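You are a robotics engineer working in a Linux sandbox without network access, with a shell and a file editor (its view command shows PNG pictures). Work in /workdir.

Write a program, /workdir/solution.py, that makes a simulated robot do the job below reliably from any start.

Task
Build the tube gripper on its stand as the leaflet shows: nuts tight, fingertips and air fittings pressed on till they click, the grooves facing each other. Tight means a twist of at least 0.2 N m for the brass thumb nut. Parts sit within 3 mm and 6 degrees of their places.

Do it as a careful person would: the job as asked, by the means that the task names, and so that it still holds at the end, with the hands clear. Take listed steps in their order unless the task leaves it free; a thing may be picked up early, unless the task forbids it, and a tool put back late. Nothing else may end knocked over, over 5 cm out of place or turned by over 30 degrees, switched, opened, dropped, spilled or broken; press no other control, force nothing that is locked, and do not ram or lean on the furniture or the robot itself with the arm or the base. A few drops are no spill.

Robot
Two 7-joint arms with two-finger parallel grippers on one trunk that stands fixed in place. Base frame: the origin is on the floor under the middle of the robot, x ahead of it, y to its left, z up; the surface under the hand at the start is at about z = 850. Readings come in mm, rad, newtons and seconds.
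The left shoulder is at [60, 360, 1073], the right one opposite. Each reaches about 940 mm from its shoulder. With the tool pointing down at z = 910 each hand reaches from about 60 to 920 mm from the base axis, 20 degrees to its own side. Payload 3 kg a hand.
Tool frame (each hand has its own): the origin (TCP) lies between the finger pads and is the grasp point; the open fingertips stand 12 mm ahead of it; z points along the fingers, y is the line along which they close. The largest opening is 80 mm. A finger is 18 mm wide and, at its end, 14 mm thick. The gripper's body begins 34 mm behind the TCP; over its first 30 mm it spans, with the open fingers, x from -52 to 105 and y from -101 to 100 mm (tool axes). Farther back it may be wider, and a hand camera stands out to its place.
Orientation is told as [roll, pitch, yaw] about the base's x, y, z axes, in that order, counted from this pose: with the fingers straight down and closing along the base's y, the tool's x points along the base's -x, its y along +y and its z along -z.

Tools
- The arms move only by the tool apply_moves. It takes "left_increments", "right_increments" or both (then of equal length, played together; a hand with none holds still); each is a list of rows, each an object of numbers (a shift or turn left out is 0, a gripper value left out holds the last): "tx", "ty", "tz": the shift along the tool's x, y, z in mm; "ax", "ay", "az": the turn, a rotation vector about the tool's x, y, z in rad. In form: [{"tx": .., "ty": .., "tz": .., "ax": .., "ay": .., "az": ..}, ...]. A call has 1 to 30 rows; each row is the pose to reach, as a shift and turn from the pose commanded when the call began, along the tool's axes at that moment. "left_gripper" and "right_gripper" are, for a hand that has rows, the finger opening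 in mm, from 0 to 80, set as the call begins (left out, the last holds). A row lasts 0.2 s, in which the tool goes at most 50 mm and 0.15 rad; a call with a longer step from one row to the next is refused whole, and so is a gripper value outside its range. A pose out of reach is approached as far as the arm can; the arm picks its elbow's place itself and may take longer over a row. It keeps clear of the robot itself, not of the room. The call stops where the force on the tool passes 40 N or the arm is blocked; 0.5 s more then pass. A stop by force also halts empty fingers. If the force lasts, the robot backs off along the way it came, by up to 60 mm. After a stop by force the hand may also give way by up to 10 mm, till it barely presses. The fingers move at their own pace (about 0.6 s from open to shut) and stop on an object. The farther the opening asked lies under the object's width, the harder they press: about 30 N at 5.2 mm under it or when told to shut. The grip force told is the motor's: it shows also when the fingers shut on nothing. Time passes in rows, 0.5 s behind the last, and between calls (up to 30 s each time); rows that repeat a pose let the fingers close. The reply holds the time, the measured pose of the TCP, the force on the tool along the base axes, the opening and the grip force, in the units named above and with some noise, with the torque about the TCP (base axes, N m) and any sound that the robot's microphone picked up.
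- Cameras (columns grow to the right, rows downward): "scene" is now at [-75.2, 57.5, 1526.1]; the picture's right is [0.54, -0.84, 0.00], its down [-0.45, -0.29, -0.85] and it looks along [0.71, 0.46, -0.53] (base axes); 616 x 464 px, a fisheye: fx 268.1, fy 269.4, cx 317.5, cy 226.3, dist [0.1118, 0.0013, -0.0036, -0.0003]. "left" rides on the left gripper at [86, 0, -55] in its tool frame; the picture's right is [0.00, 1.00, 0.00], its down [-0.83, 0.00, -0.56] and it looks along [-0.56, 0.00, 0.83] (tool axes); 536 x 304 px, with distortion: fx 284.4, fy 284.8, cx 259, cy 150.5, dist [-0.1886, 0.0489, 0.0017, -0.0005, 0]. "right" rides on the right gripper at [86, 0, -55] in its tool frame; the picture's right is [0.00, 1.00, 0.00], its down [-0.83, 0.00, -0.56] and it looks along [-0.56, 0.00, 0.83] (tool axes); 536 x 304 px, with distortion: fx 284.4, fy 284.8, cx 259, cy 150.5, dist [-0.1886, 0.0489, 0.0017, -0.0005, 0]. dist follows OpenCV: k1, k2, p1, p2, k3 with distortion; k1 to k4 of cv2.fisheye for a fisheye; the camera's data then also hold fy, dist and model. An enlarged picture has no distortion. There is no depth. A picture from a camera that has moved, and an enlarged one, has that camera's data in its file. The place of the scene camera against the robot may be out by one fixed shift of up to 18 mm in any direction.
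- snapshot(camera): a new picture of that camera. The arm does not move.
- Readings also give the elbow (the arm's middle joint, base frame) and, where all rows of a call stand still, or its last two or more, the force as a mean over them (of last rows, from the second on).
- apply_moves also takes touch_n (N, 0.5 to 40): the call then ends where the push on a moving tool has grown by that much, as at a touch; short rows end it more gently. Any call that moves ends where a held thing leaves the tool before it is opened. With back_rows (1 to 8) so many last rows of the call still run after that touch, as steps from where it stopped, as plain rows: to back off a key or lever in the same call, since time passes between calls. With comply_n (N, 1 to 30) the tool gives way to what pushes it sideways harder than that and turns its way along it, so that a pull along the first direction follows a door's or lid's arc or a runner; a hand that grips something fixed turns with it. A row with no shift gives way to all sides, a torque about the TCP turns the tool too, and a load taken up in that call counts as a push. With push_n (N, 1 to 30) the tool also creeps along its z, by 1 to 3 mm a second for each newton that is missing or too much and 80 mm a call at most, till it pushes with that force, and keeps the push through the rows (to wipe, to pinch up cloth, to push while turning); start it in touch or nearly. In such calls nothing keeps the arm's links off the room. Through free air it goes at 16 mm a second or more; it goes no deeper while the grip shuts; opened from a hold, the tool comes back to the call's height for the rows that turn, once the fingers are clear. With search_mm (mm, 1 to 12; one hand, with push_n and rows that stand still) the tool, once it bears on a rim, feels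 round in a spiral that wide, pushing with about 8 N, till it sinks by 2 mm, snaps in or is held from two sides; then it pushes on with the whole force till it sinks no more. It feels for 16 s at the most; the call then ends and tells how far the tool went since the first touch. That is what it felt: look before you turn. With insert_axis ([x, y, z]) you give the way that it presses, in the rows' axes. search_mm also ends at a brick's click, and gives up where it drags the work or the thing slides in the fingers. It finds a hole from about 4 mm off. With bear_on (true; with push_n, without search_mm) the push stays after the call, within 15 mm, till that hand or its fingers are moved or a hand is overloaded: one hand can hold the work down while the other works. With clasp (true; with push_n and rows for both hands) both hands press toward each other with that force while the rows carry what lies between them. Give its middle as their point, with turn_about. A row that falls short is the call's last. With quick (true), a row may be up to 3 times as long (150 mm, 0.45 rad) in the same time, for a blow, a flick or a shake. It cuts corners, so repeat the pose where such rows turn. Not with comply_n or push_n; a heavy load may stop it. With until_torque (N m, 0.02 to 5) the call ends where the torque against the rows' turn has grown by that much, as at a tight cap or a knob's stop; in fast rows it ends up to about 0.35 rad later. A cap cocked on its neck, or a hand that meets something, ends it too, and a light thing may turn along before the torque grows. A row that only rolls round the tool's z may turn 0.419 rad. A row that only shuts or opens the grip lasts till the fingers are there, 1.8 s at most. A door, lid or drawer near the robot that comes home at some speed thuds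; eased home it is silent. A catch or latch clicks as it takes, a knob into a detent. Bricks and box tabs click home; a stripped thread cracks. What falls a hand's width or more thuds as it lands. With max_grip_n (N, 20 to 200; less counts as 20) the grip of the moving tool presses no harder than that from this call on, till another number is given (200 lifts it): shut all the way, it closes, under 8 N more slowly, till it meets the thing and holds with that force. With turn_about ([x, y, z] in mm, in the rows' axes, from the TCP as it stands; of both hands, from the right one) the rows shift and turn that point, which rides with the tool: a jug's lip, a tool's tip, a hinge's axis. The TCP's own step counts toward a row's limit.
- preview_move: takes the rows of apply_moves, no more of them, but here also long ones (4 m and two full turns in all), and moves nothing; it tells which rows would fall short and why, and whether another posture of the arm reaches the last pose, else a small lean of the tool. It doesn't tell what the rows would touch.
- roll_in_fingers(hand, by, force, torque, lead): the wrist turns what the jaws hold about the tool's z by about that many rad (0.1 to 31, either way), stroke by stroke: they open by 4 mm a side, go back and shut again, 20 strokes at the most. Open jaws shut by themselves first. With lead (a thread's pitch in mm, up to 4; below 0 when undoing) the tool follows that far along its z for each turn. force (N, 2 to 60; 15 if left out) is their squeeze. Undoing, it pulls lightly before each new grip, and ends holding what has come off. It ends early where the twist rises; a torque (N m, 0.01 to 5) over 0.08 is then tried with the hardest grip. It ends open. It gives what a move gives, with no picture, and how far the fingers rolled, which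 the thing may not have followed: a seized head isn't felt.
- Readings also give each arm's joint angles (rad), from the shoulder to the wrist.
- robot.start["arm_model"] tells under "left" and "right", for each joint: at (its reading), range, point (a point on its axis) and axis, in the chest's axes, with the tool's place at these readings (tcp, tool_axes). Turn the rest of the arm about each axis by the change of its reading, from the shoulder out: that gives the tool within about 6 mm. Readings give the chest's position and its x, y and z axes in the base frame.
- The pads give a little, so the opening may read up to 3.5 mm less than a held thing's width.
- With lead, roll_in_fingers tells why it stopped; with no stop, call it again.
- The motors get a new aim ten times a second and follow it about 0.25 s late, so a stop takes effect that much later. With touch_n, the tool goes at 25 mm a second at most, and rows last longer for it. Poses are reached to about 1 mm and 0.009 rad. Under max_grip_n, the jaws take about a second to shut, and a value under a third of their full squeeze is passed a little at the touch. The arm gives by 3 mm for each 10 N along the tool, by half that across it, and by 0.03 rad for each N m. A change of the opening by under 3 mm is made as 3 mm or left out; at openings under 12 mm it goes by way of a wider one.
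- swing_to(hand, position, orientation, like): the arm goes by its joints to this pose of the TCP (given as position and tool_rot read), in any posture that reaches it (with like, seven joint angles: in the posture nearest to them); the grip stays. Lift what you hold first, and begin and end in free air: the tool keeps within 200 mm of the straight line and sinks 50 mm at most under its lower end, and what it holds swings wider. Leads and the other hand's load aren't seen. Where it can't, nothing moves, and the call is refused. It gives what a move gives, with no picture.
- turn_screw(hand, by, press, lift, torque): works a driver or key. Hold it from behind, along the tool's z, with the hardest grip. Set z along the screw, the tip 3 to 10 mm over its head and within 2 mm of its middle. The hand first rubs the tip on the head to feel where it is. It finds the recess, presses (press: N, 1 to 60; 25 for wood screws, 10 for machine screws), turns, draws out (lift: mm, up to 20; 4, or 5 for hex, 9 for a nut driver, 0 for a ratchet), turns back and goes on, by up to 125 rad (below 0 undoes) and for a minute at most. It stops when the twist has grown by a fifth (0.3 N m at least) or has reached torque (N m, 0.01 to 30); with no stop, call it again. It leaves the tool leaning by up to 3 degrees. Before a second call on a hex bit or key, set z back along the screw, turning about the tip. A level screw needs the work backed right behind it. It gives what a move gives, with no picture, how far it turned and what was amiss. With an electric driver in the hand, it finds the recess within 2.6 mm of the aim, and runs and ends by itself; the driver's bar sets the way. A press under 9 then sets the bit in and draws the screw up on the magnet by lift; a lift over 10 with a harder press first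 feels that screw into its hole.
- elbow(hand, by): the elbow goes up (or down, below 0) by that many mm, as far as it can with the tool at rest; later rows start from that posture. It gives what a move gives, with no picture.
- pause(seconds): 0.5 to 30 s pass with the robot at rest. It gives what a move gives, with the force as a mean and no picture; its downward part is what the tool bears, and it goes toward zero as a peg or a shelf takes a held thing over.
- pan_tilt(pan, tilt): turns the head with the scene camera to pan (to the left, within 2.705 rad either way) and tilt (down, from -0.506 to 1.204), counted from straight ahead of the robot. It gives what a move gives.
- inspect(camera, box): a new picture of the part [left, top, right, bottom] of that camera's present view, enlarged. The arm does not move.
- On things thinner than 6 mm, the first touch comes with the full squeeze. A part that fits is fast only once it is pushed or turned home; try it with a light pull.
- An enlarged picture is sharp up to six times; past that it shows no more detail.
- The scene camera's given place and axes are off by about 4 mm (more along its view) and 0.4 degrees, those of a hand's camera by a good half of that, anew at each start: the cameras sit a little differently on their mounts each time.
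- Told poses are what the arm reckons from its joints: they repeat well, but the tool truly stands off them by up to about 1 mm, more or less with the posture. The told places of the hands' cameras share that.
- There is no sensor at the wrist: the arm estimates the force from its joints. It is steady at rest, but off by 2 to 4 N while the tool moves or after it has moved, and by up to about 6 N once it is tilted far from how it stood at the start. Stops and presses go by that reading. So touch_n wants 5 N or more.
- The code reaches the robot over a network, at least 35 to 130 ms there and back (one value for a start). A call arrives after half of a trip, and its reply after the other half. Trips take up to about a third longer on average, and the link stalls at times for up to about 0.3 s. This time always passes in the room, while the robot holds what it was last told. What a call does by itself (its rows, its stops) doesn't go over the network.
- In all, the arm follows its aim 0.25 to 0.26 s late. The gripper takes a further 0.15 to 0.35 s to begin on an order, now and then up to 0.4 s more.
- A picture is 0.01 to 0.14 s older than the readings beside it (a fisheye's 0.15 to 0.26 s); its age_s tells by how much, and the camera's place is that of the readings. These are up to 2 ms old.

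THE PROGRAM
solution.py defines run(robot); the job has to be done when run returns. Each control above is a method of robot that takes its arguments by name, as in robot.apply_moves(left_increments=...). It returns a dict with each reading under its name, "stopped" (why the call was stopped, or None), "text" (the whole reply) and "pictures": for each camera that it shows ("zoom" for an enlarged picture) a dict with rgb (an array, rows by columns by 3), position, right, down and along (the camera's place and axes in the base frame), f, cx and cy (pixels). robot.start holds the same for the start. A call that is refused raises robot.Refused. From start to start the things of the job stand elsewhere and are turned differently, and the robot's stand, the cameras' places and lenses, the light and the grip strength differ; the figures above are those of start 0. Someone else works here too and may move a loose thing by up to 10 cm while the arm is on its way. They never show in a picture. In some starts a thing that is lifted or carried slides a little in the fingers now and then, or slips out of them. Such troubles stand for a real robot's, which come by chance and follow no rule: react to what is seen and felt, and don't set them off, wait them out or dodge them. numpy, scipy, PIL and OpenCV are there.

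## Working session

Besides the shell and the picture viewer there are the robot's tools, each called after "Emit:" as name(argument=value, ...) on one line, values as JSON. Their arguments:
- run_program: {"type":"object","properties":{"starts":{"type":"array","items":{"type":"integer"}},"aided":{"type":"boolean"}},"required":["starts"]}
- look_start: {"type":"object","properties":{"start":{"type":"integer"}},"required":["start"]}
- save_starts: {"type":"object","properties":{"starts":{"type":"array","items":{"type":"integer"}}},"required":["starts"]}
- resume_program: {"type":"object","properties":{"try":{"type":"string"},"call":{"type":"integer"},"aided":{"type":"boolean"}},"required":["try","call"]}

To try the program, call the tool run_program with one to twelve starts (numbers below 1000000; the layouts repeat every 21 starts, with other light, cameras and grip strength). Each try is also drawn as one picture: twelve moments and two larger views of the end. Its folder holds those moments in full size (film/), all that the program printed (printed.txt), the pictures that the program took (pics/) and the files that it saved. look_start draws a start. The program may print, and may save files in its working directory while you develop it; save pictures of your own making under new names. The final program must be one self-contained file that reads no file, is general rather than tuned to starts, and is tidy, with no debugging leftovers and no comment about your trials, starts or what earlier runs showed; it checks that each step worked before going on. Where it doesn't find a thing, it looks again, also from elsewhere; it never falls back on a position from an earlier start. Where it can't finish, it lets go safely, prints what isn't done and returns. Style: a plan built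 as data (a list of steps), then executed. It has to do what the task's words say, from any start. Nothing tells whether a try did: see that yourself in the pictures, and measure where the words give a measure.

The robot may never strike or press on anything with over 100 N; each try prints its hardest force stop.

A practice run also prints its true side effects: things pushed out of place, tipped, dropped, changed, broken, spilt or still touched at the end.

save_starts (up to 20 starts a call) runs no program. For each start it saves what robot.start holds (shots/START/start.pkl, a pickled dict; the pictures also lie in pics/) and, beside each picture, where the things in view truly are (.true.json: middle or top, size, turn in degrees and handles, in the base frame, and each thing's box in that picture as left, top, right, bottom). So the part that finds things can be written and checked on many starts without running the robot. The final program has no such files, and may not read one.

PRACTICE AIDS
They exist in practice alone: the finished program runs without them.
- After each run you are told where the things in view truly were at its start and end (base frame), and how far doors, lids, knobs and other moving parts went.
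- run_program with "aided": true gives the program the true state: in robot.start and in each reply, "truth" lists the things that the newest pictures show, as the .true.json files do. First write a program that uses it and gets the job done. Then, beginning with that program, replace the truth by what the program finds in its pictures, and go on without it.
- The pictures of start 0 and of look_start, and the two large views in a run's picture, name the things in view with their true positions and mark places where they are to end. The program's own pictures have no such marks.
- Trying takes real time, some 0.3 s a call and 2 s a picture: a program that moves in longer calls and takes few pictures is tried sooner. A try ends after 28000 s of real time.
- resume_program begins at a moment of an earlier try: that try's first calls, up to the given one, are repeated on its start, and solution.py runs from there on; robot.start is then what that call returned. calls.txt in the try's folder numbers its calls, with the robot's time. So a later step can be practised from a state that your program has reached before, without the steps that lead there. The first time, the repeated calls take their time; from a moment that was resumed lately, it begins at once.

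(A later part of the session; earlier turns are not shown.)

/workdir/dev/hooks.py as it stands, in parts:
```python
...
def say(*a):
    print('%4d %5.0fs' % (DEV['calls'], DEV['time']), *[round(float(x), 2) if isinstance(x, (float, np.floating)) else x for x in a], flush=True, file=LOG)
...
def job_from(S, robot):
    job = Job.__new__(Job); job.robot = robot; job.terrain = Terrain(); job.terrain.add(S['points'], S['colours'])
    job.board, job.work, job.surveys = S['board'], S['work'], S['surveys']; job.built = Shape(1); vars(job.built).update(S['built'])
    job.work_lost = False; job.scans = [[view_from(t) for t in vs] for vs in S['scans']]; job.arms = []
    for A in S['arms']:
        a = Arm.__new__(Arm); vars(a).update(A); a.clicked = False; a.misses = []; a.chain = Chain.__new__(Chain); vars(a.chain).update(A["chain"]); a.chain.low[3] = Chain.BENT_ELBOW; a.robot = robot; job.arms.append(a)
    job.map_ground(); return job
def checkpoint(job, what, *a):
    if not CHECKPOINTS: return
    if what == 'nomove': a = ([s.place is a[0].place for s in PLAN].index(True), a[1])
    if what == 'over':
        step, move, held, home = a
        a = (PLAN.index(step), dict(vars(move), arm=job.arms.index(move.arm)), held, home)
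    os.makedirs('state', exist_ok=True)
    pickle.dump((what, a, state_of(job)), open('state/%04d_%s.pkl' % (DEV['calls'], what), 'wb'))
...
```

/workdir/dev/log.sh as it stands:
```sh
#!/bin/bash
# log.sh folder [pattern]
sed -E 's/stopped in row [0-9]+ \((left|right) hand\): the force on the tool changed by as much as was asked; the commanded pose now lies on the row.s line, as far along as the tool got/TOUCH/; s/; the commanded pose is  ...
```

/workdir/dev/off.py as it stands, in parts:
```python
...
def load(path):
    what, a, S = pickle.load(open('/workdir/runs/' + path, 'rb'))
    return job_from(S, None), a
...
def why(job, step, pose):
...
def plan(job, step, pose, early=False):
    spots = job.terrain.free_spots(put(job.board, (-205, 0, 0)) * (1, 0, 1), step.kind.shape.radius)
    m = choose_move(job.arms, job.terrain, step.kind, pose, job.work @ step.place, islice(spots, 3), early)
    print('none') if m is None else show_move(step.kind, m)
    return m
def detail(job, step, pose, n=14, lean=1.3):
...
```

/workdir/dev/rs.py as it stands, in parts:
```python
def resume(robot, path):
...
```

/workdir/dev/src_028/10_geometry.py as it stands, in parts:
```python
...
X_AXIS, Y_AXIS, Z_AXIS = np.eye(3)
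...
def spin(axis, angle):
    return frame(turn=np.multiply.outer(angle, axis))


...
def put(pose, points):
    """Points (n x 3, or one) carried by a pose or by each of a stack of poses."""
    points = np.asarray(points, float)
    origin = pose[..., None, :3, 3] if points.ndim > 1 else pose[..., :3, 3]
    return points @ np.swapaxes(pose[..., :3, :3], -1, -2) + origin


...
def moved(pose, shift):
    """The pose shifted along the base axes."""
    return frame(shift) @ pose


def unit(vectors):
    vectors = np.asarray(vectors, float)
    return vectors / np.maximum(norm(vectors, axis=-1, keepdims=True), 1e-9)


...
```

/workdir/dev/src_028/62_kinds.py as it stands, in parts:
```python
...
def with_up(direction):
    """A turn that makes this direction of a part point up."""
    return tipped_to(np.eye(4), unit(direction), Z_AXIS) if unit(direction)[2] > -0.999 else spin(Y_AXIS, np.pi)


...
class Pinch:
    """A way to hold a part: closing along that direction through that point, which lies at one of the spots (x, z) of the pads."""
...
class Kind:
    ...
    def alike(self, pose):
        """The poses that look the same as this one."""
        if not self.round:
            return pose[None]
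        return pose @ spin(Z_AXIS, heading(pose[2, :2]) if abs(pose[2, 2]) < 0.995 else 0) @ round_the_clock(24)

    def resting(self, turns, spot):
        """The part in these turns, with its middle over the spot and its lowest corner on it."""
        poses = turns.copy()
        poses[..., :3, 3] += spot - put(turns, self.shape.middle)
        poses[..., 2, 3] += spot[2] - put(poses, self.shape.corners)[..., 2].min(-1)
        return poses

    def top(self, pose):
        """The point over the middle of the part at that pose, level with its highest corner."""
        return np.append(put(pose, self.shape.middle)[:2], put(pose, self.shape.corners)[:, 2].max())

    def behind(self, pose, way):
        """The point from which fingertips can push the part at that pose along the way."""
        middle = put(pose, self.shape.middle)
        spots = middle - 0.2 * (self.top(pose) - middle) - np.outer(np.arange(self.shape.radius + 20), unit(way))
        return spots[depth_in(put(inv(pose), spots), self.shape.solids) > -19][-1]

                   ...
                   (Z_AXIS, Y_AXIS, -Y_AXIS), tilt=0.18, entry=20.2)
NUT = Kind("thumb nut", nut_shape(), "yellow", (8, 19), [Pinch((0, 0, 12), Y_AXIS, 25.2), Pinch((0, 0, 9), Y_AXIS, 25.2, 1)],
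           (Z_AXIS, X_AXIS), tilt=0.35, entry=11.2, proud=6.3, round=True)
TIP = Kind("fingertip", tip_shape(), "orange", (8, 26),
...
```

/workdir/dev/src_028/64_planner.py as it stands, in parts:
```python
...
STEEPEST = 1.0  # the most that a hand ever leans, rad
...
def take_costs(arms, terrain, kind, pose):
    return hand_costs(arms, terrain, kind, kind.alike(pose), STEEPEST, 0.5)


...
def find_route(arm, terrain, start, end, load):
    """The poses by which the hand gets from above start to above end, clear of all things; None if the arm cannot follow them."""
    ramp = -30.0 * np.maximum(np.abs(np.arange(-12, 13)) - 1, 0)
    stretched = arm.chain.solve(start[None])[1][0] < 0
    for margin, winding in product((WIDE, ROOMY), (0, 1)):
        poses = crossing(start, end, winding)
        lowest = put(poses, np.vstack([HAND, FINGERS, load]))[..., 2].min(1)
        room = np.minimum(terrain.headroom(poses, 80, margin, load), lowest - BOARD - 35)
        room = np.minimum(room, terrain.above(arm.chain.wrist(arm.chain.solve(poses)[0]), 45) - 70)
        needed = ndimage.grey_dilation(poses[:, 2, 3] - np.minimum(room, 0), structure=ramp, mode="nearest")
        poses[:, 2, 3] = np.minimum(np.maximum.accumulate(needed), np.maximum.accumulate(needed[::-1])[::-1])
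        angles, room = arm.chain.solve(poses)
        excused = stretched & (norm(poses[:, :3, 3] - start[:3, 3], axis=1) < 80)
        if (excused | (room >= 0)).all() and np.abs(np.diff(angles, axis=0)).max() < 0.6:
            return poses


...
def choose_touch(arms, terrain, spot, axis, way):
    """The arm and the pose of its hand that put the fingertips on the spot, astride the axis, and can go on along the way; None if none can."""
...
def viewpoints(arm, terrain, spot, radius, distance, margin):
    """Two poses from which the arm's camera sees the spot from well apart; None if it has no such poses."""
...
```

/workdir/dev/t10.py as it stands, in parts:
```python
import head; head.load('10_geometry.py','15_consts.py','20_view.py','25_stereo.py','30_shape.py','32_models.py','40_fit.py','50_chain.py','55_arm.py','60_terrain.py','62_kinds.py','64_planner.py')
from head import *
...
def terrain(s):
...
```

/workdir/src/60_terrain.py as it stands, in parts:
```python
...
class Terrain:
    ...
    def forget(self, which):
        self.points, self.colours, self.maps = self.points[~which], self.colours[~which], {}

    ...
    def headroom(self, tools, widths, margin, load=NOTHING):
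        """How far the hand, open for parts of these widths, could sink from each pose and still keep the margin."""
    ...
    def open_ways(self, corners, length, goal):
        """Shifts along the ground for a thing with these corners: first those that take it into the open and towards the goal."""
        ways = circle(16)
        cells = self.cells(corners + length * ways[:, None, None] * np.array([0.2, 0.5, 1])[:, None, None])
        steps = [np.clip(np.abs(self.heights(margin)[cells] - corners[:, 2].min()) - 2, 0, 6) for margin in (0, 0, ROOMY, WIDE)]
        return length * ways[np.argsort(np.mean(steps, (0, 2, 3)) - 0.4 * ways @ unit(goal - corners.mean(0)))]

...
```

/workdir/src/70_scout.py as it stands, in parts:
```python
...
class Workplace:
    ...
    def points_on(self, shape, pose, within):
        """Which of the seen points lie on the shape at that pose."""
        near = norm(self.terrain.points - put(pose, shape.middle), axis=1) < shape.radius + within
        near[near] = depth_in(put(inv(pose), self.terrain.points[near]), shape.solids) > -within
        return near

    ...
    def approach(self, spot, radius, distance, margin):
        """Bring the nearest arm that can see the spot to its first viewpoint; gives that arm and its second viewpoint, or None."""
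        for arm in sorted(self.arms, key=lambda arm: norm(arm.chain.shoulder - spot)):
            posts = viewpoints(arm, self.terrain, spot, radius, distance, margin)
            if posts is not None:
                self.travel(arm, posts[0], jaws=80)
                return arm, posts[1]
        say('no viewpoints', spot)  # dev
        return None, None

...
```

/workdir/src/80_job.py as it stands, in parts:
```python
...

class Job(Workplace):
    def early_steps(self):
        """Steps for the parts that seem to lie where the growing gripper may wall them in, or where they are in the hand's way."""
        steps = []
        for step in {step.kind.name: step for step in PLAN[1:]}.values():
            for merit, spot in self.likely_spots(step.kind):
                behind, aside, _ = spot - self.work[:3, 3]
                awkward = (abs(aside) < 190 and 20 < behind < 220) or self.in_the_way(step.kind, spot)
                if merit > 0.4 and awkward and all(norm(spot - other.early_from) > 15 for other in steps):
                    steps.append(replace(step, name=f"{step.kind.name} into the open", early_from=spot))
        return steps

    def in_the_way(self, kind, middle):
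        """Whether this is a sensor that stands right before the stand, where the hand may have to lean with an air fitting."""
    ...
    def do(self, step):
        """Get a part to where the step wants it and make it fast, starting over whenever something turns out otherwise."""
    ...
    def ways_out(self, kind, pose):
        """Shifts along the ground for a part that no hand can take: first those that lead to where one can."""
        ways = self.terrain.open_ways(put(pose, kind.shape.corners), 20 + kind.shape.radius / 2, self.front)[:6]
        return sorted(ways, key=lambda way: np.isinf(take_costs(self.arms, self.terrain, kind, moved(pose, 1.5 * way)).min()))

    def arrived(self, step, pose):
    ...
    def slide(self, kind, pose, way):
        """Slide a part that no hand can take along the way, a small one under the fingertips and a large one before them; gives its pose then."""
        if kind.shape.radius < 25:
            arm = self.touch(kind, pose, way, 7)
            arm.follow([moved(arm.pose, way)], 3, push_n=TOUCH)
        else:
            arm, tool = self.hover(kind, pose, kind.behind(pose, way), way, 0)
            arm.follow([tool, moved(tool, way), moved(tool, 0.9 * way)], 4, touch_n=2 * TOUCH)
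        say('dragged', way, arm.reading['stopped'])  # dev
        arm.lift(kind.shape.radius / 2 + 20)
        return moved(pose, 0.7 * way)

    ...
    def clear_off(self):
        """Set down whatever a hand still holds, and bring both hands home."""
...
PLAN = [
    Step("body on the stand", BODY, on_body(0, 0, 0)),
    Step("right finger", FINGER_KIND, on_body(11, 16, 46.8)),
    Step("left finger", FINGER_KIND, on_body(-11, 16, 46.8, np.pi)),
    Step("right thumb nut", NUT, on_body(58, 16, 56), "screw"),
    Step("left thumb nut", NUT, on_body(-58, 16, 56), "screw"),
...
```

View /tmp/m.png

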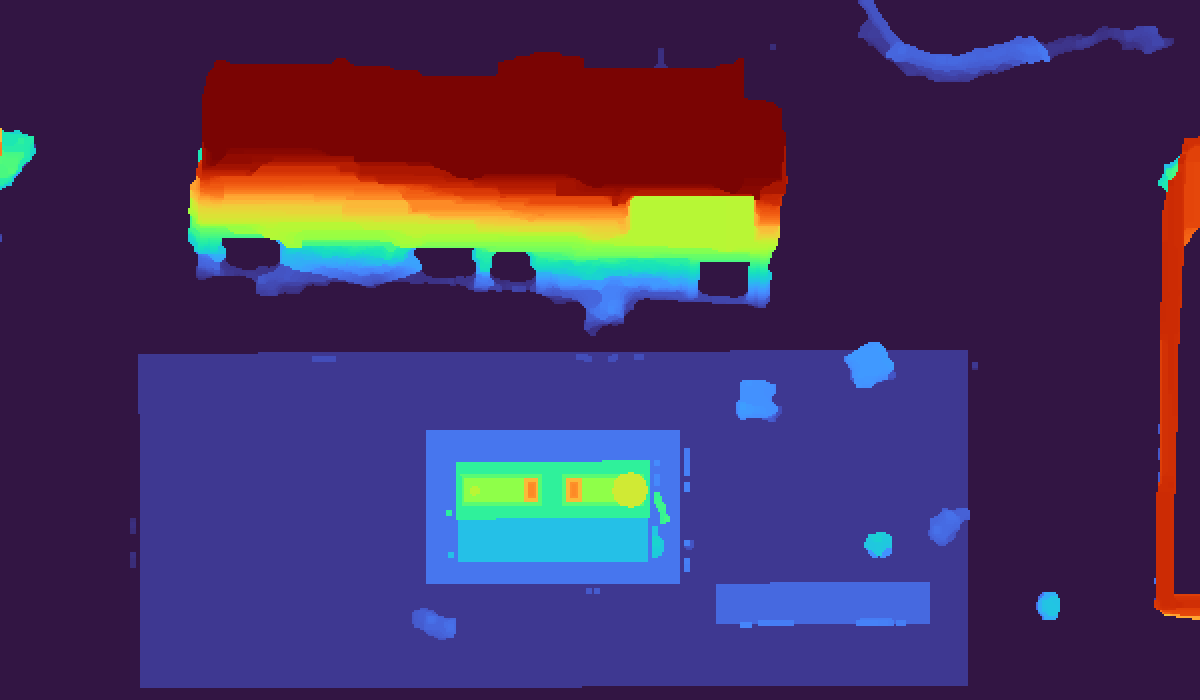

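```bash
cd /workdir/dev; sed -n 40,60p off.py; cat > t33.py <<'E'
from off import *
job,a=load('029_start49/state/0772_stuck.pkl')
kind=NUT
P=job.terrain.points
near=(np.abs(P[:,1]-20)<60)&(P[:,0]>850)&(P[:,0]<1000)&(P[:,2]>856)
for z in range(860,1060,20):
    s=near&(np.abs(P[:,2]-z)<5)
    if s.any(): print(z,np.percentile(P[s,0],(2,50,98)).round())
pose=kind.resting(spin(Z_AXIS,np.radians(-31))@with_up(X_AXIS),np.array([869,20,851.]))
job.terrain.forget(job.points_on(kind.shape,pose,9))
for ang in (0,45,90,135):
    pose=kind.resting(spin(Z_AXIS,np.radians(ang))@with_up(X_AXIS),np.array([869,20,851.]))
    print(ang, pose[:3,2]); detail(job,PLAN[4],pose,4)
for way in job.ways_out(kind,pose):
    c=choose_touch(job.arms,job.terrain,kind.top(pose),pose[:3,2],way); print(way, c and (c[0].side,c[1][:3,2]))
E
python t33.py; cd ..; W=200 dev/log.sh 029_start48 | awk '$1>=335 && $1<=560' | grep -v likely
```

```text
            if r < 0 or key in seen: continue
            seen.add(key); c += 1
            print('  head/slant', key, 'w', Wd[k], 'tcp', T[k][:3, 3].round(), 'fingers %.1f hand %.1f room %.2f wrist %.0f' % (f[k], h[k], r, w), a)
            if c >= n: break
860 [857. 876. 886.]
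880 [868. 888. 893.]
900 [894. 900. 909.]
920 [906. 916. 929.]
940 [918. 927. 938.]
960 [928. 936. 948.]
980 [942. 949. 957.]
1000 [953. 959. 973.]
1020 [962. 973. 986.]
1040 [974. 982. 992.]
0 [-1.  0.  0.]
left
  head/slant (180, 30) w 25.2 tcp [864.  20. 873.] fingers -2.8 hand -1.9 room 0.27 wrist 42 [ 0.42  1.16 -0.    0.89 -0.35  0.63 -2.48]
  head/slant (180, 35) w 25.2 tcp [865.  20. 870.] fingers -7.3 hand -7.0 room 0.35 wrist 27 [ 0.43  1.14 -0.02  0.97 -0.46  0.51 -2.38]
  head/slant (-172, 33) w 25.2 tcp [864.  23. 873.] fingers -9.3 hand -1.7 room 0.43 wrist 22 [ 0.36  1.1   0.05  1.05 -0.06  0.41 -2.65]
  head/slant (180, 25) w 25.2 tcp [858.  20. 870.] fingers -8.0 hand -12.3 room 0.21 wrist 51 [ 0.42  1.18  0.01  0.83 -0.27  0.75 -2.55]
right
  head/slant (180, 30) w 25.2 tcp [860.  20. 869.] fingers -6.3 hand -0.1 room 0.00 wrist 66 [ 0.48  1.32 -0.01  0.62 -0.33  0.76 -2.48]
  head/slant (180, 35) w 25.2 tcp [865.  20. 870.] fingers -7.3 hand -7.0 room 0.10 wrist 56 [ 0.47  1.27 -0.02  0.72 -0.43  0.63 -2.39]
  head/slant (172, 33) w 25.2 tcp [864.  17. 873.] fingers -7.7 hand -1.5 room 0.25 wrist 81 [ 0.41  1.2   0.05  0.87 -0.09  0.49 -2.59]
  head/slant (170, 38) w 25.2 tcp [863.  17. 873.] fingers -6.6 hand -12.8 room 0.34 wrist 67 [ 0.42  1.17  0.02  0.96 -0.19  0.36 -2.48]
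45 [-0.71 -0.71  0.  ]
left
  head/slant (40, 31) w 25.2 tcp [863.  21. 872.] fingers -19.5 hand -25.3 room 0.08 wrist 49 [0.3  1.26 0.1  0.7  0.39 0.83 0.84]
  head/slant (45, 30) w 25.2 tcp [865.  22. 871.] fingers -24.8 hand -31.2 room 0.28 wrist 38 [0.33 1.16 0.1  0.9  0.22 0.61 0.98]
  head/slant (-132, 30) w 25.2 tcp [867.  25. 872.] fingers -28.7 hand -33.1 room 0.33 wrist 33 [ 0.34  1.14  0.08  0.95  0.11  0.54 -2.06]
  head/slant (-135, 30) w 25.2 tcp [865.  22. 871.] fingers -24.8 hand -41.3 room 0.28 wrist 38 [ 0.33  1.16  0.1   0.9   0.22  0.61 -2.16]
right
  head/slant (-135, 30) w 25.2 tcp [865.  16. 873.] fingers -38.8 hand -51.9 room 0.00 wrist 97 [ 0.39  1.31  0.08  0.63  0.18  0.73 -3.65]
  head/slant (45, -30) w 25.2 tcp [865.  16. 873.] fingers -38.8 hand -51.9 room 0.01 wrist 97 [ 0.39  1.31  0.08  0.63  0.18  0.73 -0.51]
  head/slant (52, -29) w 25.2 tcp [864.  19. 873.] fingers -29.4 hand -51.9 room 0.05 wrist 66 [ 0.44  1.29  0.02  0.67 -0.16  0.69 -0.31]
  head/slant (-128, 29) w 25.2 tcp [864.  19. 873.] fingers -29.4 hand -51.9 room 0.05 wrist 66 [ 0.44  1.29  0.02  0.67 -0.16  0.69 -3.45]
90 [-0. -1.  0.]
left
  head/slant (-87, 30) w 25.2 tcp [867.  12. 868.] fingers -40.8 hand -83.2 room 0.05 wrist 41 [ 0.45  1.29 -0.02  0.67 -0.41  0.79 -0.86]
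  head/slant (-85, 31) w 25.2 tcp [864.  21. 872.] fingers -32.9 hand -90.1 room 0.03 wrist 50 [ 0.47  1.28 -0.03  0.65 -0.48  0.87 -0.81]
  head/slant (63, 52) w 25.2 tcp [867.  25. 867.] fingers -46.3 hand -93.1 room 0.34 wrist 52 [0.23 1.17 0.2  0.96 0.96 0.57 0.89]
  head/slant (-117, -52) w 25.2 tcp [867.  25. 867.] fingers -46.3 hand -93.1 room 0.34 wrist 52 [ 0.23  1.17  0.2   0.96  0.96  0.57 -2.25]
right
  head/slant (-74, 41) w 25.2 tcp [866.  11. 869.] fingers -41.7 hand -79.9 room 0.29 wrist 51 [0.34 1.2  0.16 0.91 0.46 0.42 1.41]
  head/slant (106, -41) w 25.2 tcp [866.  11. 869.] fingers -41.7 hand -79.9 room 0.30 wrist 51 [ 0.34  1.2   0.16  0.92  0.46  0.42 -1.73]
  head/slant (-82, 33) w 25.2 tcp [865.  10. 870.] fingers -34.8 hand -79.9 room 0.16 wrist 78 [ 0.4   1.19  0.06  0.89 -0.01  0.48  1.91]
  head/slant (98, -33) w 25.2 tcp [865.  10. 870.] fingers -34.8 hand -79.9 room 0.27 wrist 78 [ 0.4   1.19  0.06  0.89 -0.02  0.48 -1.23]
135 [ 0.71 -0.71  0.  ]
left
  head/slant (127, 33) w 25.2 tcp [867.  15. 872.] fingers -30.0 hand -32.9 room 0.03 wrist 45 [ 0.47  1.29 -0.03  0.65 -0.5   0.83 -3.26]
  head/slant (-55, -36) w 25.2 tcp [867.  15. 872.] fingers -27.0 hand -34.9 room 0.24 wrist 36 [ 0.45  1.19 -0.03  0.86 -0.54  0.63 -0.07]
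  head/slant (125, 36) w 25.2 tcp [869.  13. 872.] fingers -31.1 hand -34.9 room 0.21 wrist 35 [ 0.45  1.21 -0.03  0.83 -0.53  0.65 -3.22]
  head/slant (-53, -33) w 25.2 tcp [869.  16. 869.] fingers -33.4 hand -36.3 room 0.00 wrist 40 [ 0.47  1.31 -0.03  0.62 -0.49  0.83 -0.13]
right
  head/slant (-45, 30) w 25.2 tcp [864.  19. 871.] fingers -28.2 hand -28.2 room 0.02 wrist 95 [0.39 1.31 0.08 0.64 0.18 0.72 1.07]
  head/slant (-48, -30) w 25.2 tcp [865.  17. 871.] fingers -28.9 hand -30.1 room 0.11 wrist 89 [0.4  1.27 0.07 0.73 0.07 0.63 1.17]
  head/slant (-50, -31) w 25.2 tcp [868.  14. 872.] fingers -31.0 hand -31.0 room 0.16 wrist 85 [ 0.41  1.25  0.05  0.78 -0.05  0.57  1.28]
  head/slant (130, 31) w 25.2 tcp [868.  14. 872.] fingers -31.0 hand -31.0 room 0.16 wrist 85 [ 0.41  1.24  0.05  0.78 -0.05  0.57 -1.86]
[-19.42 -19.42   0.  ] ('left', array([ 0.48, -0.  , -0.88]))
[-10.51 -25.37   0.  ] ('left', array([ 0.48, -0.  , -0.88]))
[-25.37 -10.51   0.  ] ('left', array([ 0.48, -0.  , -0.88]))
[-27.46   0.     0.  ] ('left', array([ 0.48, -0.  , -0.88]))
[ -0.   -27.46   0.  ] ('left', array([ 0.48, -0.  , -0.88]))
[-10.51  25.37   0.  ] ('left', array([ 0.48, -0.  , -0.88]))
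 339 572s examine left finger 0.82 score 139 at [599.2 330.7 877.7] up [-0.01 -0. 1. ] low 850.5
 339 572s move left final width 18 tcp in part [5. 0. 36.] pick [-0. -147.] put [0. -91.] to [681. -29. 923.] up [0. -0. 1.] cpu 118 mem 189
 342 578s pregrasp finger 0.72 score 119 at [599.4 330.8 877.5] up [-0.01 0. 1. ] low 850.2 d [0.23 0.09 -0.73] [0.1 0.2 0.2] deg
 347 586s descent None [0.28 0.77 -0.35] gap 17.3 18
 350 592s work 0.76 score 275 at [666.7 -40.3 918.3] up [-0. -0. 1.] low 859.9 d [-1.3 -0.17 0.01] [-0. 0.1 0.1] deg
 351 594s ASTRAY (array([678.8, -23.8, 988.3]),)
 365 618s examine right finger 0.88 score 163 at [686.5 -7. 942.4] up [0. -0.62 0.78] low 916.0
 365 618s NO MOVE
 369 638s dragged [-15.22 -36.74 0. ] None
 380 650s examine right finger 0.87 score 159 at [686.6 -7.1 942.6] up [0. -0.62 0.78] low 916.1
 380 650s NO MOVE
 384 670s dragged [-28.12 -28.12 0. ] None
 395 682s examine right finger 0.85 score 154 at [686.6 -7.1 942.6] up [0. -0.62 0.78] low 916.1
 395 682s NO MOVE
 400 704s dragged [-28.12 -28.12 0. ] None
 411 716s examine right finger 0.85 score 152 at [686.6 -7.1 942.5] up [0. -0.62 0.78] low 916.1
 411 716s NO MOVE
 415 736s dragged [-28.12 -28.12 0. ] None
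 426 748s examine right finger 0.85 score 153 at [686.6 -7.1 942.6] up [0. -0.62 0.78] low 916.2
 426 748s NO MOVE
 431 770s dragged [-28.12 -28.12 0. ] None
 442 782s examine right finger 0.85 score 152 at [686.5 -7.1 942.6] up [0. -0.62 0.78] low 916.1
 442 782s NO MOVE
 446 803s dragged [-15.22 -36.74 0. ] None
 457 815s examine right finger 0.88 score 164 at [686.7 -7. 942.5] up [0. -0.62 0.78] low 916.0
 457 815s NO MOVE
 462 836s dragged [-28.12 -28.12 0. ] None
 473 848s examine right finger 0.86 score 155 at [686.3 -6.9 942.6] up [0. -0.63 0.78] low 916.3
 473 848s NO MOVE
 477 869s dragged [-15.22 -36.74 0. ] None
 488 882s examine right finger 0.55 score 39 at [678.9 -23.9 939.5] up [0. 0.05 -1. ] low 912.4
 488 882s NO MOVE
 491 900s dragged [-28.12 28.12 0. ] TOUCH
 502 912s examine right finger 0.85 score 154 at [676.3 8.8 928.9] up [-0.16 -0.99 0. ] low 916.1
 502 912s move right rest width 10 tcp in part [5. -8.2 36.8] pick [-26. -5.] put [55. 45.] to [458. -216. 853.] up [0. -0.18 0.98] cpu 207 mem 206
 506 930s pregrasp finger 0.77 score 85 at [679. 7.9 928.5] up [-0.15 -0.99 0. ] low 915.8 d [2.69 -0.9 1.03] [0.1 -0.1 0.7] deg
 511 937s descent None [-0.96 -0.7 0.17] gap 9.4 10
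 515 944s in hand finger 0.82 score 91 at [434.4 -200.2 895.1] up [0.02 -0.18 0.98] low 866.6 d [-0.34 0.62 0.94] [0.6 0.7 -0. ] deg
 528 962s examine right finger 0.88 score 156 at [441.2 -196.7 878.4] up [0. -0. 1.] low 851.3
 528 962s move left final width 18 tcp in part [5. 0. 32.] pick [0. -43.] put [0. -90.] to [679. -29. 923.] up [0. 0. 1.] cpu 212 mem 206
 535 981s pregrasp finger 0.75 score 111 at [440.6 -197.8 877.5] up [0. -0. 1.] low 850.4 d [-0.64 -1.09 -0.58] [0.1 -0.1 0. ] deg
 540 989s descent None [-0.47 0.21 0.02] gap 17.5 18
 541 990s ASTRAY (array([457.34, -212.73, 926.04]),)
 554 1013s examine right finger 0.86 score 149 at [443. -197.7 878.4] up [0. -0. 1.] low 851.3
 554 1013s move left final width 18 tcp in part [5. 0. 32.] pick [0. -42.] put [0. -90.] to [679. -29. 923.] up [0. 0. 1.] cpu 217 mem 206
```

```bash
cd /workdir; cat build.py; ls dev; grep -l "job_from" dev/*.py; ls -t dev/*.py | head -30
```

```text
"""python build.py [final] [extra.py | 'NAME = value' ...] -> solution.py"""
import glob, sys
args = sys.argv[1:]
final = 'final' in args
text = ''
for f in sorted(glob.glob('/workdir/src/*.py')):
    body = open(f).read().strip('\n') + '\n'
    if final: body = ''.join(l for l in body.splitlines(True) if not l.rstrip().endswith('# dev'))
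    text += ('' if not text else '\n' if body.startswith('COLOURS') else '\n\n') + body
if not final:
    text += '\n\n' + open('/workdir/dev/hooks.py').read()
    for a in args: text += '\n' + (open(a).read() if a.endswith('.py') else a) + '\n'
open('/workdir/solution.py', 'w').write(text)
compile(text, 'solution.py', 'exec'); print(len(text.splitlines()), 'lines')
__pycache__
bundle.py
cal.py
cal2.py
cals.pkl
collect.py
data.py
e.sh
ed.py
edge.py
exam.pkl
exam.py
exp1.py
ghosts.py
head.py
hooks.py
ins.py
log.sh
log.txt
lows.py
meas1.py
meas2.py
models0.py
mont.py
odd.sh
off.py
pic.py
pm.py
rs.py
show1.py
slides.py
src_024
src_026
src_028
t1.py
t10.py
t11.py
t12.py
t13.py
t14.py
t15.py
t16.py
t17.py
t18.py
t19.py
t2.py
t20.py
t21.py
t22.py
t23.py
t24.py
t25.py
t26.py
t27.py
t28.py
t3.py
t30.py
t31.py
t32.py
t33.py
t4.py
t5.py
t6.py
t7.py
t8.py
t9.py
v0.py
viz.py
when.py
xlib.py
dev/exam.py
dev/hooks.py
dev/off.py
dev/rs.py
dev/t25.py
dev/t33.py
dev/t32.py
dev/t31.py
dev/ghosts.py
dev/t30.py
dev/edge.py
dev/t28.py
dev/t27.py
dev/lows.py
dev/t26.py
dev/exam.py
dev/t25.py
dev/cal2.py
dev/cal.py
dev/t24.py
dev/slides.py
dev/t23.py
dev/t22.py
dev/t21.py
dev/t20.py
dev/ins.py
dev/t19.py
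dev/off.py
dev/hooks.py
dev/t18.py
dev/t17.py
dev/t16.py
dev/t15.py
dev/t14.py
dev/t13.py
```

```bash
cd /workdir; cat dev/rs.py; dev/e.sh <<'EOF'
sub('70_scout.py', '''        for arm in sorted(self.arms, key=lambda arm: norm(arm.chain.shoulder - spot)):
            posts = viewpoints(arm, self.terrain, spot, radius, distance, margin)
''', '''        for farther, arm in product((1, 1.25, 1.5), sorted(self.arms, key=lambda arm: norm(arm.chain.shoulder - spot))):
            posts = viewpoints(arm, self.terrain, spot, radius, farther * distance, margin)
''')
sub('64_planner.py', 'kind.alike(pose), STEEPEST, 0.5)', 'kind.alike(pose), STEEPEST, 0.72)')
sub('64_planner.py', 'room = np.minimum(terrain.headroom(poses, 80, margin, load), lowest', 'room = np.minimum(terrain.headroom(poses, arm.gap if len(load) else 80, margin, load), lowest')
sub('62_kinds.py', '''        middle = put(pose, self.shape.middle)
        spots = middle - 0.2 * (self.top(pose) - middle) - np.outer(np.arange(self.shape.radius + 20), unit(way))
''', '''        core = put(pose, self.pinches[0].point)
        spots = core - 0.2 * (self.top(pose) - core) * Z_AXIS - np.outer(np.arange(2 * self.shape.radius), unit(way))
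''')
sub('62_kinds.py', '''[Pinch((0, 0, 12), Y_AXIS, 25.2), Pinch((0, 0, 9), Y_AXIS, 25.2, 1)],
           (Z_AXIS, X_AXIS)''', '''[Pinch((0, 0, 12), Y_AXIS, 25.2), Pinch((0, 0, 9), Y_AXIS, 25.2, 1), Pinch((0, 0, 8), Z_AXIS, 16, 2)],
           (Z_AXIS, X_AXIS)''')
sub('80_job.py', '''        """Shifts along the ground for a part that no hand can take: first those that lead to where one can."""
        ways = self.terrain.open_ways(put(pose, kind.shape.corners), 20 + kind.shape.radius / 2, self.front)[:6]
        return sorted(ways, key=lambda way: np.isinf(take_costs(self.arms, self.terrain, kind, moved(pose, 1.5 * way)).min()))
''', '''        """Shifts along the ground for a part that no hand can take: first those not yet tried that lead to where one can."""
        def rank(way):
            tried = sum(norm(put(pose, kind.shape.middle) + way - goal) < 12 for goal in self.slid_to)
            return tried, np.isinf(take_costs(self.arms, self.terrain, kind, moved(pose, 1.5 * way)).min())

        return sorted(self.terrain.open_ways(put(pose, kind.shape.corners), 20 + kind.shape.radius / 2, self.front)[:6], key=rank)
''')
sub('80_job.py', '''        say('dragged', way, arm.reading['stopped'])  # dev
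''', '''        say('dragged', way, arm.reading['stopped'])  # dev
        self.slid_to.append(put(pose, kind.shape.middle) + way)
''')
sub('80_job.py', '''class Job(Workplace):
''', '''class Job(Workplace):
    def __init__(self, robot):
        super().__init__(robot)
        self.slid_to = []  # where parts were meant to get to by sliding

''')
sub('../dev/hooks.py', "job.work_lost = False;", "job.work_lost = False; job.slid_to = [];")
EOF
python build.py; cd dev; cat > t34.py <<'E'
from off import *
import time
job,(i,pose)=load('029_start48/state/0365_nomove.pkl')
t=time.time(); why(job,PLAN[i],pose); plan(job,PLAN[i],pose); print(time.time()-t)
job,a=load('029_start49/state/0772_stuck.pkl')
kind=NUT
pose=kind.resting(spin(Z_AXIS,np.radians(-31))@with_up(X_AXIS),np.array([869,20,851.]))
job.terrain.forget(job.points_on(kind.shape,pose,12))
for x in (869,855,848):
  for ang in (0,45,90):
    pose=kind.resting(spin(Z_AXIS,np.radians(ang))@with_up(X_AXIS),np.array([x,20,851.]))
    t=time.time();print(x,ang,end=' '); plan(job,PLAN[4],pose); print(time.time()-t)
E
python t34.py
```

```text
def resume(robot, path):
    robot = Counted(robot)
    what, a, S = pickle.load(open(path, 'rb'))
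    DEV['calls'] = int(os.path.basename(path)[:4])
    job = job_from(S, robot)
    for arm in job.arms: arm.reading = robot.start
    if what == 'over':
        i, m, held, home = a
        m['arm'] = job.arms[m['arm']]
        return robot, job, PLAN[i], Move(**m), held, home
    return robot, job, a
def brief(r):
    return ' | '.join(l for l in r['text'].split('\n') if not any(k in l for k in ('joint angles', 'elbow', 'chest', 'head pan', 'left_' if SIDE == 'right' else 'right_')))
SIDE = 'right'
1935 lines
take left 0 min inf {}
take right 0 min inf {}
seat left 14 min 0.1 {-90: (0, 0), 0: (0, 0), 180: (0, 0)}
seat right 14 min 0.1 {0: (0, 0), 90: (0, 0), 180: (0, 0)}
   0     0s move left final width 18 tcp in part [ 5.  0. 39.] pick [ 38. -90.] put [  0. -90.] to [679. -29. 923.] up [0. 0. 1.] cpu 0 mem 124
0.44897985458374023
869 0 none
0.6165664196014404
869 45 none
0.4318575859069824
869 90 none
0.4254450798034668
855 0 none
0.4610424041748047
855 45 none
0.4686577320098877
855 90 none
0.4400508403778076
848 0 none
0.48105478286743164
848 45 none
0.46620941162109375
848 90 none
0.43823909759521484
```

```bash
cd /workdir; cat dev/rs.py > dev/x_step.py; cat >> dev/x_step.py <<'E'
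def run(robot):
    robot, job, a = resume(robot, STATE)
    for step in PLAN[a[0]:a[0] + COUNT]:
        say('=====', step.name)
        try: job.do(step)
        except Stuck as e:
            say('FAILED', e); print('FAILED', e); checkpoint(job, 'stuck'); break
    job.clear_off()
E
python build.py dev/x_step.py "STATE='/workdir/runs/029_start49/state/0535_step.pkl'" "COUNT=1"; sed -n 533,537p runs/029_start49/calls.txt
```

```text
1963 lines
533 856.1 s apply_moves
534 856.9 s apply_moves
535 858.0 s apply_moves
536 859.6 s apply_moves
537 864.6 s apply_moves
```

Emit:
resume_program(try="029_start49", call=535)

```text
start 49: the program ran to its end; ended at 1362 s after 352 calls; force stops 1, the hardest at 40 N; side effects: none; picture: runs/030_start49/film.png
truly, at the start (base frame, mm): service stand middle [718.0, 60.0, 873.0], turned -90.0 degrees; gripper body middle [793.0, 365.0, 891.0], turned -79.0 degrees; gripper finger middle [552.0, 174.0, 859.0], turned 86.0 degrees; jaw sensor middle [689.0, -184.0, 879.0], turned -14.0 degrees; gripper finger middle [582.0, 334.0, 886.0], turned 29.0 degrees; jaw sensor middle [643.0, -313.0, 871.0], turned -155.0 degrees; grooved fingertip middle [823.0, -177.0, 869.0], turned 25.0 degrees; brass thumb nut middle [817.0, 90.0, 866.0], turned 1.0 degrees; air fitting middle [632.0, 147.0, 865.0], turned -20.0 degrees; grooved fingertip middle [799.0, -94.0, 869.0], turned 85.0 degrees; brass thumb nut middle [832.0, -25.0, 866.0], turned -50.0 degrees; air fitting middle [705.0, -236.0, 865.0], turned 45.0 degrees; gripper kit board middle [710.0, 60.0, 860.0], turned -90.0 degrees
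truly, at the end (base frame, mm): service stand middle [718.0, 60.0, 873.0], turned -90.0 degrees; gripper body middle [715.0, 60.0, 908.0], turned -90.0 degrees; gripper finger middle [731.0, 21.0, 949.0], turned -91.0 degrees; jaw sensor middle [689.0, -184.0, 879.0], turned -14.0 degrees; gripper finger middle [730.0, 99.0, 949.0], turned 91.0 degrees; jaw sensor middle [643.0, -313.0, 871.0], turned -155.0 degrees; grooved fingertip middle [823.0, -177.0, 869.0], turned 25.0 degrees; brass thumb nut middle [731.0, 2.0, 939.0], turned -8.0 degrees; air fitting middle [632.0, 147.0, 865.0], turned -20.0 degrees; grooved fingertip middle [799.0, -93.0, 869.0], turned 85.0 degrees; brass thumb nut middle [731.0, 118.0, 939.0], turned -145.0 degrees; air fitting middle [705.0, -236.0, 865.0], turned 44.0 degrees; blank tube middle [621.0, 526.0, 905.0], turned -90.0 degrees; cream tube rack middle [635.0, 590.0, 881.0], turned -90.0 degrees
```

```bash
cd /workdir; W=200 dev/log.sh 030_start49 | grep -v "  nut thumb" | head -70
```

```text
 535 0s ===== left thumb nut
 535 0s likely thumb nut [(0.13, [687.0, -182.0]), (0.05, [631.0, 158.0]), (0.01, [711.0, -243.0]), (0.01, [869.0, 22.0])]
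 546 875s examine right thumb nut 0.31 score -11 col 0.03 at [673. -165.6 863.7] up [0.93 0.01 -0.37] low 849.0 UNSURE
 546 875s likely thumb nut [(0.05, [631.0, 158.0]), (0.01, [712.0, -243.0]), (0.01, [869.0, 22.0])]
 614 944s survey [709.53 59.48 858.99] 0.36 110849
 614 944s likely thumb nut [(0.66, [868.0, 18.0]), (0.09, [712.0, -246.0]), (0.08, [634.0, 155.0])]
 626 966s examine left thumb nut 0.71 score 42 col 0.92 at [870. 20.5 862.8] up [0.83 -0.21 0.51] low 850.3
 626 966s NO MOVE
 631 983s touch left TOUCH [0.17 -0.03 -10.65] slant 28.65 heading 180.0 0.0
 632 986s dragged [-19.42 19.42 0. ] None
 643 994s examine left thumb nut 0.81 score 57 col 0.78 at [851.2 27.7 861.4] up [1. 0. -0.01] low 848.7
 643 994s NO MOVE
 649 1008s touch left TOUCH [0.49 -0.24 -1.14] slant 28.65 heading -165.0 -0.8
 650 1011s dragged [0. 27.46 0. ] None
 661 1021s examine left thumb nut 0.70 score 43 col 0.76 at [859.8 42.7 858.7] up [0.04 0.01 1. ] low 850.5
 661 1021s NO MOVE
 667 1034s touch left TOUCH [-0.35 -0.37 -1.77] slant 28.65 heading -165.0 1.5
 668 1036s dragged [-10.51 -25.37 0. ] None
 679 1045s examine left thumb nut 0.72 score 46 col 0.76 at [854.3 20. 859.8] up [0. -0.04 1. ] low 851.6
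 679 1045s NO MOVE
 685 1058s touch left TOUCH [0.05 -0.49 -1.77] slant 28.65 heading -165.0 -0.9
 686 1060s dragged [-0. -27.46 0. ] stopped in row 9 (left hand): the force on the tool passed its limit at 40 N (the readings are from after the stop)
 698 1077s examine left thumb nut 0.74 score 49 col 0.96 at [863.4 -21.7 860.1] up [0.34 -0.26 0.91] low 849.9
 698 1077s move right rest width 25.2 tcp in part [0.8 0. 21. ] pick [30. -179.] put [5. 30.] to [505. 0. 851.] up [0. 0. 1.] cpu 39 mem 211
 705 1100s pregrasp thumb nut 0.72 score 45 at [862.7 -23.2 861.2] up [-0.42 0. 0.91] low 851.0 d [-0.69 -1.52 0.01] [-0.1 -0.1 -4.6] deg
 710 1107s descent None [0.03 -0.46 -0.01] gap 25.0 25.2
 715 1116s in hand thumb nut 0.73 score 45 col 0.85 at [504. 0.3 873.7] up [-0.01 -0. 1. ] low 865.6 d [-0.37 -0.15 -0.45] [-0.6 0.6 0. ] deg
 728 1131s examine right thumb nut 0.78 score 54 col 0.92 at [504.8 -0.6 859.8] up [0.01 -0. 1. ] low 851.8
 728 1131s move left final width 25.2 tcp in part [-0. 0. 18.] pick [0. -40.] put [0. -30.] to [731. 118. 931.] up [-0. 0. 1.] cpu 43 mem 211
 735 1150s pregrasp thumb nut 0.73 score 45 at [505.3 0.4 858.7] up [-0.01 0. 1. ] low 850.7 d [0.47 1.03 -0.31] [-0. 0.2 0.1] deg
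 740 1156s descent None [-0.24 0.61 0.26] gap 25.0 25.2
 744 1163s work 0.65 score 404 at [718.8 61.2 917.2] up [0. -0. 1.] low 858.9 d [-0.24 1.56 -0.29] [-0.1 0. -0.1] deg
 746 1164s in hand thumb nut 0.75 score 47 col 0.85 at [731.8 118.8 959.7] up [0.01 -0.01 1. ] low 951.6 d [0.41 -0.06 -0.29] [-0.3 -0.2 0. ] deg
 746 1164s room 3.56
 748 1168s lower TOUCH [0.32 0.27 6.24] [-0.7, 1.1, -0.3]
 751 1171s work 0.65 score 336 at [719. 60.8 917.1] up [0. -0. 1.] low 858.7 d [0.19 -0.44 -0.19] [-0. -0. -0.1] deg
 751 1171s seat thumb nut 0.82 score 58 col 0.92 at [731.7 118.8 944.6] up [0. -0. 1.] low 936.6 d [0.06 0.01 6.13] [0. 0.2 -0. ] deg
 759 1180s nut thumb nut 0.80 score 54 at [731.8 119. 944.9] up [-0. 0. 1.] low 936.9 d [0.21 0.26 0.11] [0.2 -0. -0. ] deg
 779 1207s nut thumb nut 0.77 score 50 col 0.92 at [731.5 118.6 943.7] up [-0. -0. 1.] low 935.6 d [-0.32 -0.4 -1.24] [0.1 0.1 0. ] deg
 799 1235s nut thumb nut 0.73 score 44 at [731.4 118.6 942.6] up [-0.01 -0. 1. ] low 934.6 d [-0.04 -0.04 -1.02] [0.1 0.1 0. ] deg
 819 1264s nut thumb nut 0.79 score 53 at [731.7 118.9 941.5] up [-0.01 -0. 1. ] low 933.4 d [0.28 0.35 -1.15] [0.1 -0. -0. ] deg
 839 1292s nut thumb nut 0.80 score 54 col 0.92 at [731.6 118.8 940.1] up [-0.01 -0. 1. ] low 932.1 d [-0.14 -0.17 -1.36] [-0.1 -0.1 -0. ] deg
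 859 1320s nut thumb nut 0.75 score 48 col 0.92 at [731.7 118.9 939.1] up [-0. -0. 1.] low 931.1 d [0.12 0.15 -0.99] [-0.2 0. 0. ] deg
 879 1348s nut thumb nut 0.79 score 53 col 0.84 at [731.9 119.2 939.3] up [-0. -0.01 1. ] low 931.3 d [0.2 0.25 0.21] [-0. 0.2 0. ] deg
 881 1351s proof stopped in row 2 (left hand): the torque grew by the amount asked 0.03
```

```bash
cd /workdir; W=200 dev/log.sh 029_start60 | awk '$1>=85 && $1<=560' | grep -v -E "work|in hand|room|lower|seat|descent| nut thumb|pregrasp" | head -60; W=200 dev/log.sh 029_start42 | awk '$1>=85 && $1<=280' | grep -v -E "work|in hand|room|lower|seat|descent| nut thumb|pregrasp" | head -40
```

```text
 89 97s examine left 0.85 score 286 at [651.8 185.6 871.2] up [-0. -0.01 1. ] low 856.8
 89 97s likely finger [(0.87, [556.0, 459.0]), (0.83, [541.0, 153.0]), (0.37, [497.0, -14.0]), (0.34, [593.0, -70.0])]
 89 97s likely thumb nut [(0.84, [744.0, 174.0]), (0.84, [744.0, 174.0]), (0.38, [773.0, -4.0]), (0.37, [509.0, 8.0])]
 89 97s likely fingertip [(0.77, [797.0, 214.0]), (0.69, [642.0, -6.0])]
 89 97s likely air fitting [(0.65, [554.0, 287.0]), (0.65, [554.0, 287.0]), (0.56, [509.0, -2.0]), (0.56, [509.0, -2.0])]
 89 97s likely jaw sensor [(0.68, [611.0, -92.0]), (0.62, [565.0, 82.0]), (0.53, [510.0, 7.0]), (0.17, [550.0, 293.0])]
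 89 97s ===== thumb nut into the open
 99 128s examine left thumb nut 0.76 score 52 col 0.92 at [742.2 176.7 866.9] up [-0.01 0. 1. ] low 858.8
 99 128s future cost 0.47
 99 128s future cost 0.47
 107 140s ===== fingertip into the open
 118 154s examine left fingertip 0.93 score 74 at [800.5 214.6 861.2] up [-0. -0. 1.] low 850.1
 118 154s future cost 0.97
 118 154s future cost 0.97
 125 163s ===== body on the stand
 125 163s likely gripper body [(0.69, [708.0, 434.0]), (0.16, [589.0, -327.0]), (0.15, [611.0, -90.0]), (0.15, [867.0, 114.0])]
 135 178s examine left gripper body 0.78 score 449 at [707.5 434.9 890.5] up [0. 0.01 1. ] low 857.0
 135 178s move left final width 42.5 tcp in part [-0. 16. 34.] pick [-1. -123.] put [0. -90.] to [648. 186. 876.] up [0. 0. 1.] cpu 49 mem 179
 156 212s ===== right finger
 156 212s likely finger [(0.78, [558.0, 460.0]), (0.73, [540.0, 153.0]), (0.38, [577.0, 72.0]), (0.34, [593.0, -70.0])]
 166 234s examine left finger 0.83 score 140 at [556.7 461.6 885.2] up [0. -0. 1.] low 858.1
 166 234s move left final width 18 tcp in part [5. 0. 32.] pick [-0. -5.] put [-0. -90.] to [664. 172. 921.] up [0. -0. 1.] cpu 65 mem 179
 186 270s ===== left finger
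 186 270s likely finger [(0.73, [540.0, 153.0]), (0.38, [577.0, 72.0]), (0.34, [593.0, -70.0]), (0.32, [770.0, -37.0])]
 195 292s examine left finger 0.80 score 134 at [541.2 153.6 885. ] up [0. 0. 1.] low 858.0
 195 292s move left final width 18 tcp in part [9. 0. 35.] pick [0. -52.] put [-0. -90.] to [664. 198. 922.] up [-0. -0. 1.] cpu 84 mem 179
 215 327s ===== right thumb nut
 215 327s likely thumb nut [(0.45, [777.0, 3.0]), (0.31, [509.0, 13.0]), (0.29, [617.0, -96.0]), (0.26, [745.0, 163.0])]
 225 341s examine left thumb nut 0.82 score 58 col 0.61 at [776.9 -2.5 862.7] up [0.66 0.08 0.75] low 851.4
 225 341s move right rest width 25.2 tcp in part [-1.3 0. 18.3] pick [-9. 0.] put [-30. 120.] to [429. -2. 853.] up [-0.34 0. 0.94] cpu 92 mem 179
 239 373s ASTRAY (array([677.78, -0.37, 914.96]),)
 249 384s examine right thumb nut 0.30 score -13 col 0.02 at [657.2 -9.8 874.1] up [-0.81 0.01 0.59] low 861.6 UNSURE
 257 395s likely thumb nut [(0.66, [742.0, 176.0]), (0.31, [509.0, 13.0]), (0.21, [843.0, 27.0]), (0.12, [550.0, 298.0])]
 271 420s examine left thumb nut 0.76 score 51 col 0.84 at [742. 176.5 867. ] up [-0. 0.01 1. ] low 858.9
 271 420s move left final width 25.2 tcp in part [-0. 0. 18.] pick [-1. -175.] put [-0. -30.] to [664. 128. 931.] up [0. -0. 1.] cpu 100 mem 186
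 291 454s search [-1.82 -0.67 6. ] | stopped in row 3 (left hand): it sank and bears again, or is held from two sides
 424 638s proof stopped in row 3 (left hand): the torque grew by the amount asked 0.13
 427 641s ===== left thumb nut
 427 641s likely thumb nut [(0.31, [509.0, 13.0]), (0.21, [843.0, 27.0]), (0.12, [550.0, 298.0]), (0.01, [870.0, 24.0])]
 437 654s examine left thumb nut 0.47 score 10 col 0.18 at [508.8 6.6 870.6] up [0.87 0. 0.49] low 857.6 UNSURE
 437 654s likely thumb nut [(0.21, [843.0, 27.0]), (0.12, [550.0, 298.0]), (0.01, [870.0, 24.0])]
 447 670s examine left thumb nut 0.43 score 4 col 0.02 at [843.7 45.7 860.7] up [0.72 -0.07 -0.69] low 846.1 UNSURE
 447 670s likely thumb nut [(0.17, [839.0, 31.0]), (0.12, [550.0, 298.0])]
 456 685s examine left thumb nut 0.37 score -4 col 0.06 at [541.6 288.7 873.1] up [0.89 0. 0.46] low 860.1 UNSURE
 456 685s likely thumb nut [(0.17, [839.0, 31.0]), (0.13, [550.0, 295.0])]
 523 756s survey [643.52 186.68 858.99] -0.27 100071
 523 756s likely thumb nut [(0.78, [683.0, -29.0]), (0.77, [683.0, -29.0]), (0.3, [509.0, 13.0]), (0.17, [837.0, 29.0])]
 533 771s examine right thumb nut 0.81 score 57 col 0.96 at [683.5 -28.5 872. ] up [-1. 0. -0.01] low 859.4
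 533 771s move right rest width 25.2 tcp in part [5. 0. 5.] pick [-0. 29.] put [0. 45.] to [434. 6. 864.] up [1. 0. 0.] cpu 131 mem 222
 554 814s swung right [-0.2 -0.58 -0.08 2.3 -0.04 1.42 -0.25]
 89 101s examine left 0.80 score 246 at [782.6 153.2 872.3] up [0.01 -0. 1. ] low 857.9
 89 101s likely finger [(0.72, [612.0, 421.0]), (0.68, [661.0, 142.0]), (0.33, [843.0, -137.0]), (0.31, [610.0, 3.0])]
 89 101s likely thumb nut [(0.74, [798.0, -126.0]), (0.73, [798.0, -126.0]), (0.73, [798.0, -126.0]), (0.72, [880.0, 152.0])]
 89 101s likely fingertip [(0.74, [761.0, 22.0]), (0.7, [786.0, -53.0])]
 89 101s likely air fitting [(0.56, [683.0, 85.0]), (0.28, [555.0, 69.0]), (0.26, [572.0, 77.0]), (0.19, [632.0, 11.0])]
 89 101s likely jaw sensor [(0.7, [621.0, -86.0]), (0.57, [739.0, -147.0]), (0.34, [633.0, 58.0]), (0.32, [440.0, 5.0])]
 89 101s ===== thumb nut into the open
 101 146s examine left thumb nut 0.73 score 46 col 0.88 at [879.7 153.7 867.1] up [0.02 -0. 1. ] low 858.9
 101 146s future cost inf
 101 146s move left rest width 25.2 tcp in part [-2.1 0. 17.6] pick [-19. -10.] put [-20. -90.] to [550. -70. 851.] up [0. 0. 1.] cpu 47 mem 163
 114 170s future cost 0.17
 119 182s swung left [-0.2 -0.58 -0.07 2.3 -0.04 1.42 -0.26]
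 126 191s ===== thumb nut into the open
 140 214s examine left thumb nut 0.44 score 5 at [917.2 56.2 865.7] up [0.54 0.03 -0.84] low 852.2 UNSURE
 147 223s likely thumb nut [(0.85, [801.0, -125.0]), (0.85, [801.0, -125.0]), (0.85, [801.0, -125.0]), (0.81, [551.0, -70.0])]
 161 250s examine right thumb nut 0.79 score 55 col 0.96 at [798.5 -124.4 868.1] up [-0. 0. 1.] low 860.1
 161 250s future cost 0.16
 161 250s future cost 0.16
 168 260s ===== body on the stand
 168 260s likely gripper body [(0.74, [842.0, 389.0]), (0.25, [674.0, 125.0]), (0.15, [1038.0, 576.0]), (0.14, [1022.0, -309.0])]
 181 284s examine left gripper body 0.76 score 469 at [841.8 389. 890.4] up [0.01 0. 1. ] low 856.8
 181 284s move left final width 42.5 tcp in part [-0. 16. 34.] pick [-0. -22.] put [0. -89.] to [779. 153. 876.] up [0. 0. 1.] cpu 68 mem 189
 202 319s ===== right finger
 202 319s likely finger [(0.72, [612.0, 421.0]), (0.31, [875.0, -134.0]), (0.3, [686.0, 84.0]), (0.29, [844.0, 210.0])]
 211 343s examine left finger 0.78 score 130 at [610. 422. 878.] up [-0. 0. 1.] low 851.0
 211 343s move left final width 18 tcp in part [5. 0. 32.] pick [0. 99.] put [-0. -89.] to [795. 140. 921.] up [0. -0. 1.] cpu 87 mem 189
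 232 384s ===== left finger
 232 384s likely finger [(0.51, [823.0, 210.0]), (0.31, [875.0, -134.0]), (0.3, [686.0, 84.0]), (0.28, [981.0, 126.0])]
 241 404s examine left finger 0.67 score 30 at [828.2 171.9 885. ] up [0.18 0.61 -0.78] low 857.4
 241 404s NO MOVE
 255 427s likely finger [(0.74, [663.0, 143.0]), (0.3, [863.0, -148.0]), (0.26, [953.0, -296.0]), (0.26, [1073.0, 607.0])]
 265 451s examine left finger 0.77 score 126 at [661.4 143. 885.5] up [-0. -0. 1.] low 858.4
 265 451s move left final width 18 tcp in part [5. 0. 32.] pick [-0. -59.] put [-0. -89.] to [795. 165. 922.] up [-0. 0. 1.] cpu 125 mem 200
```

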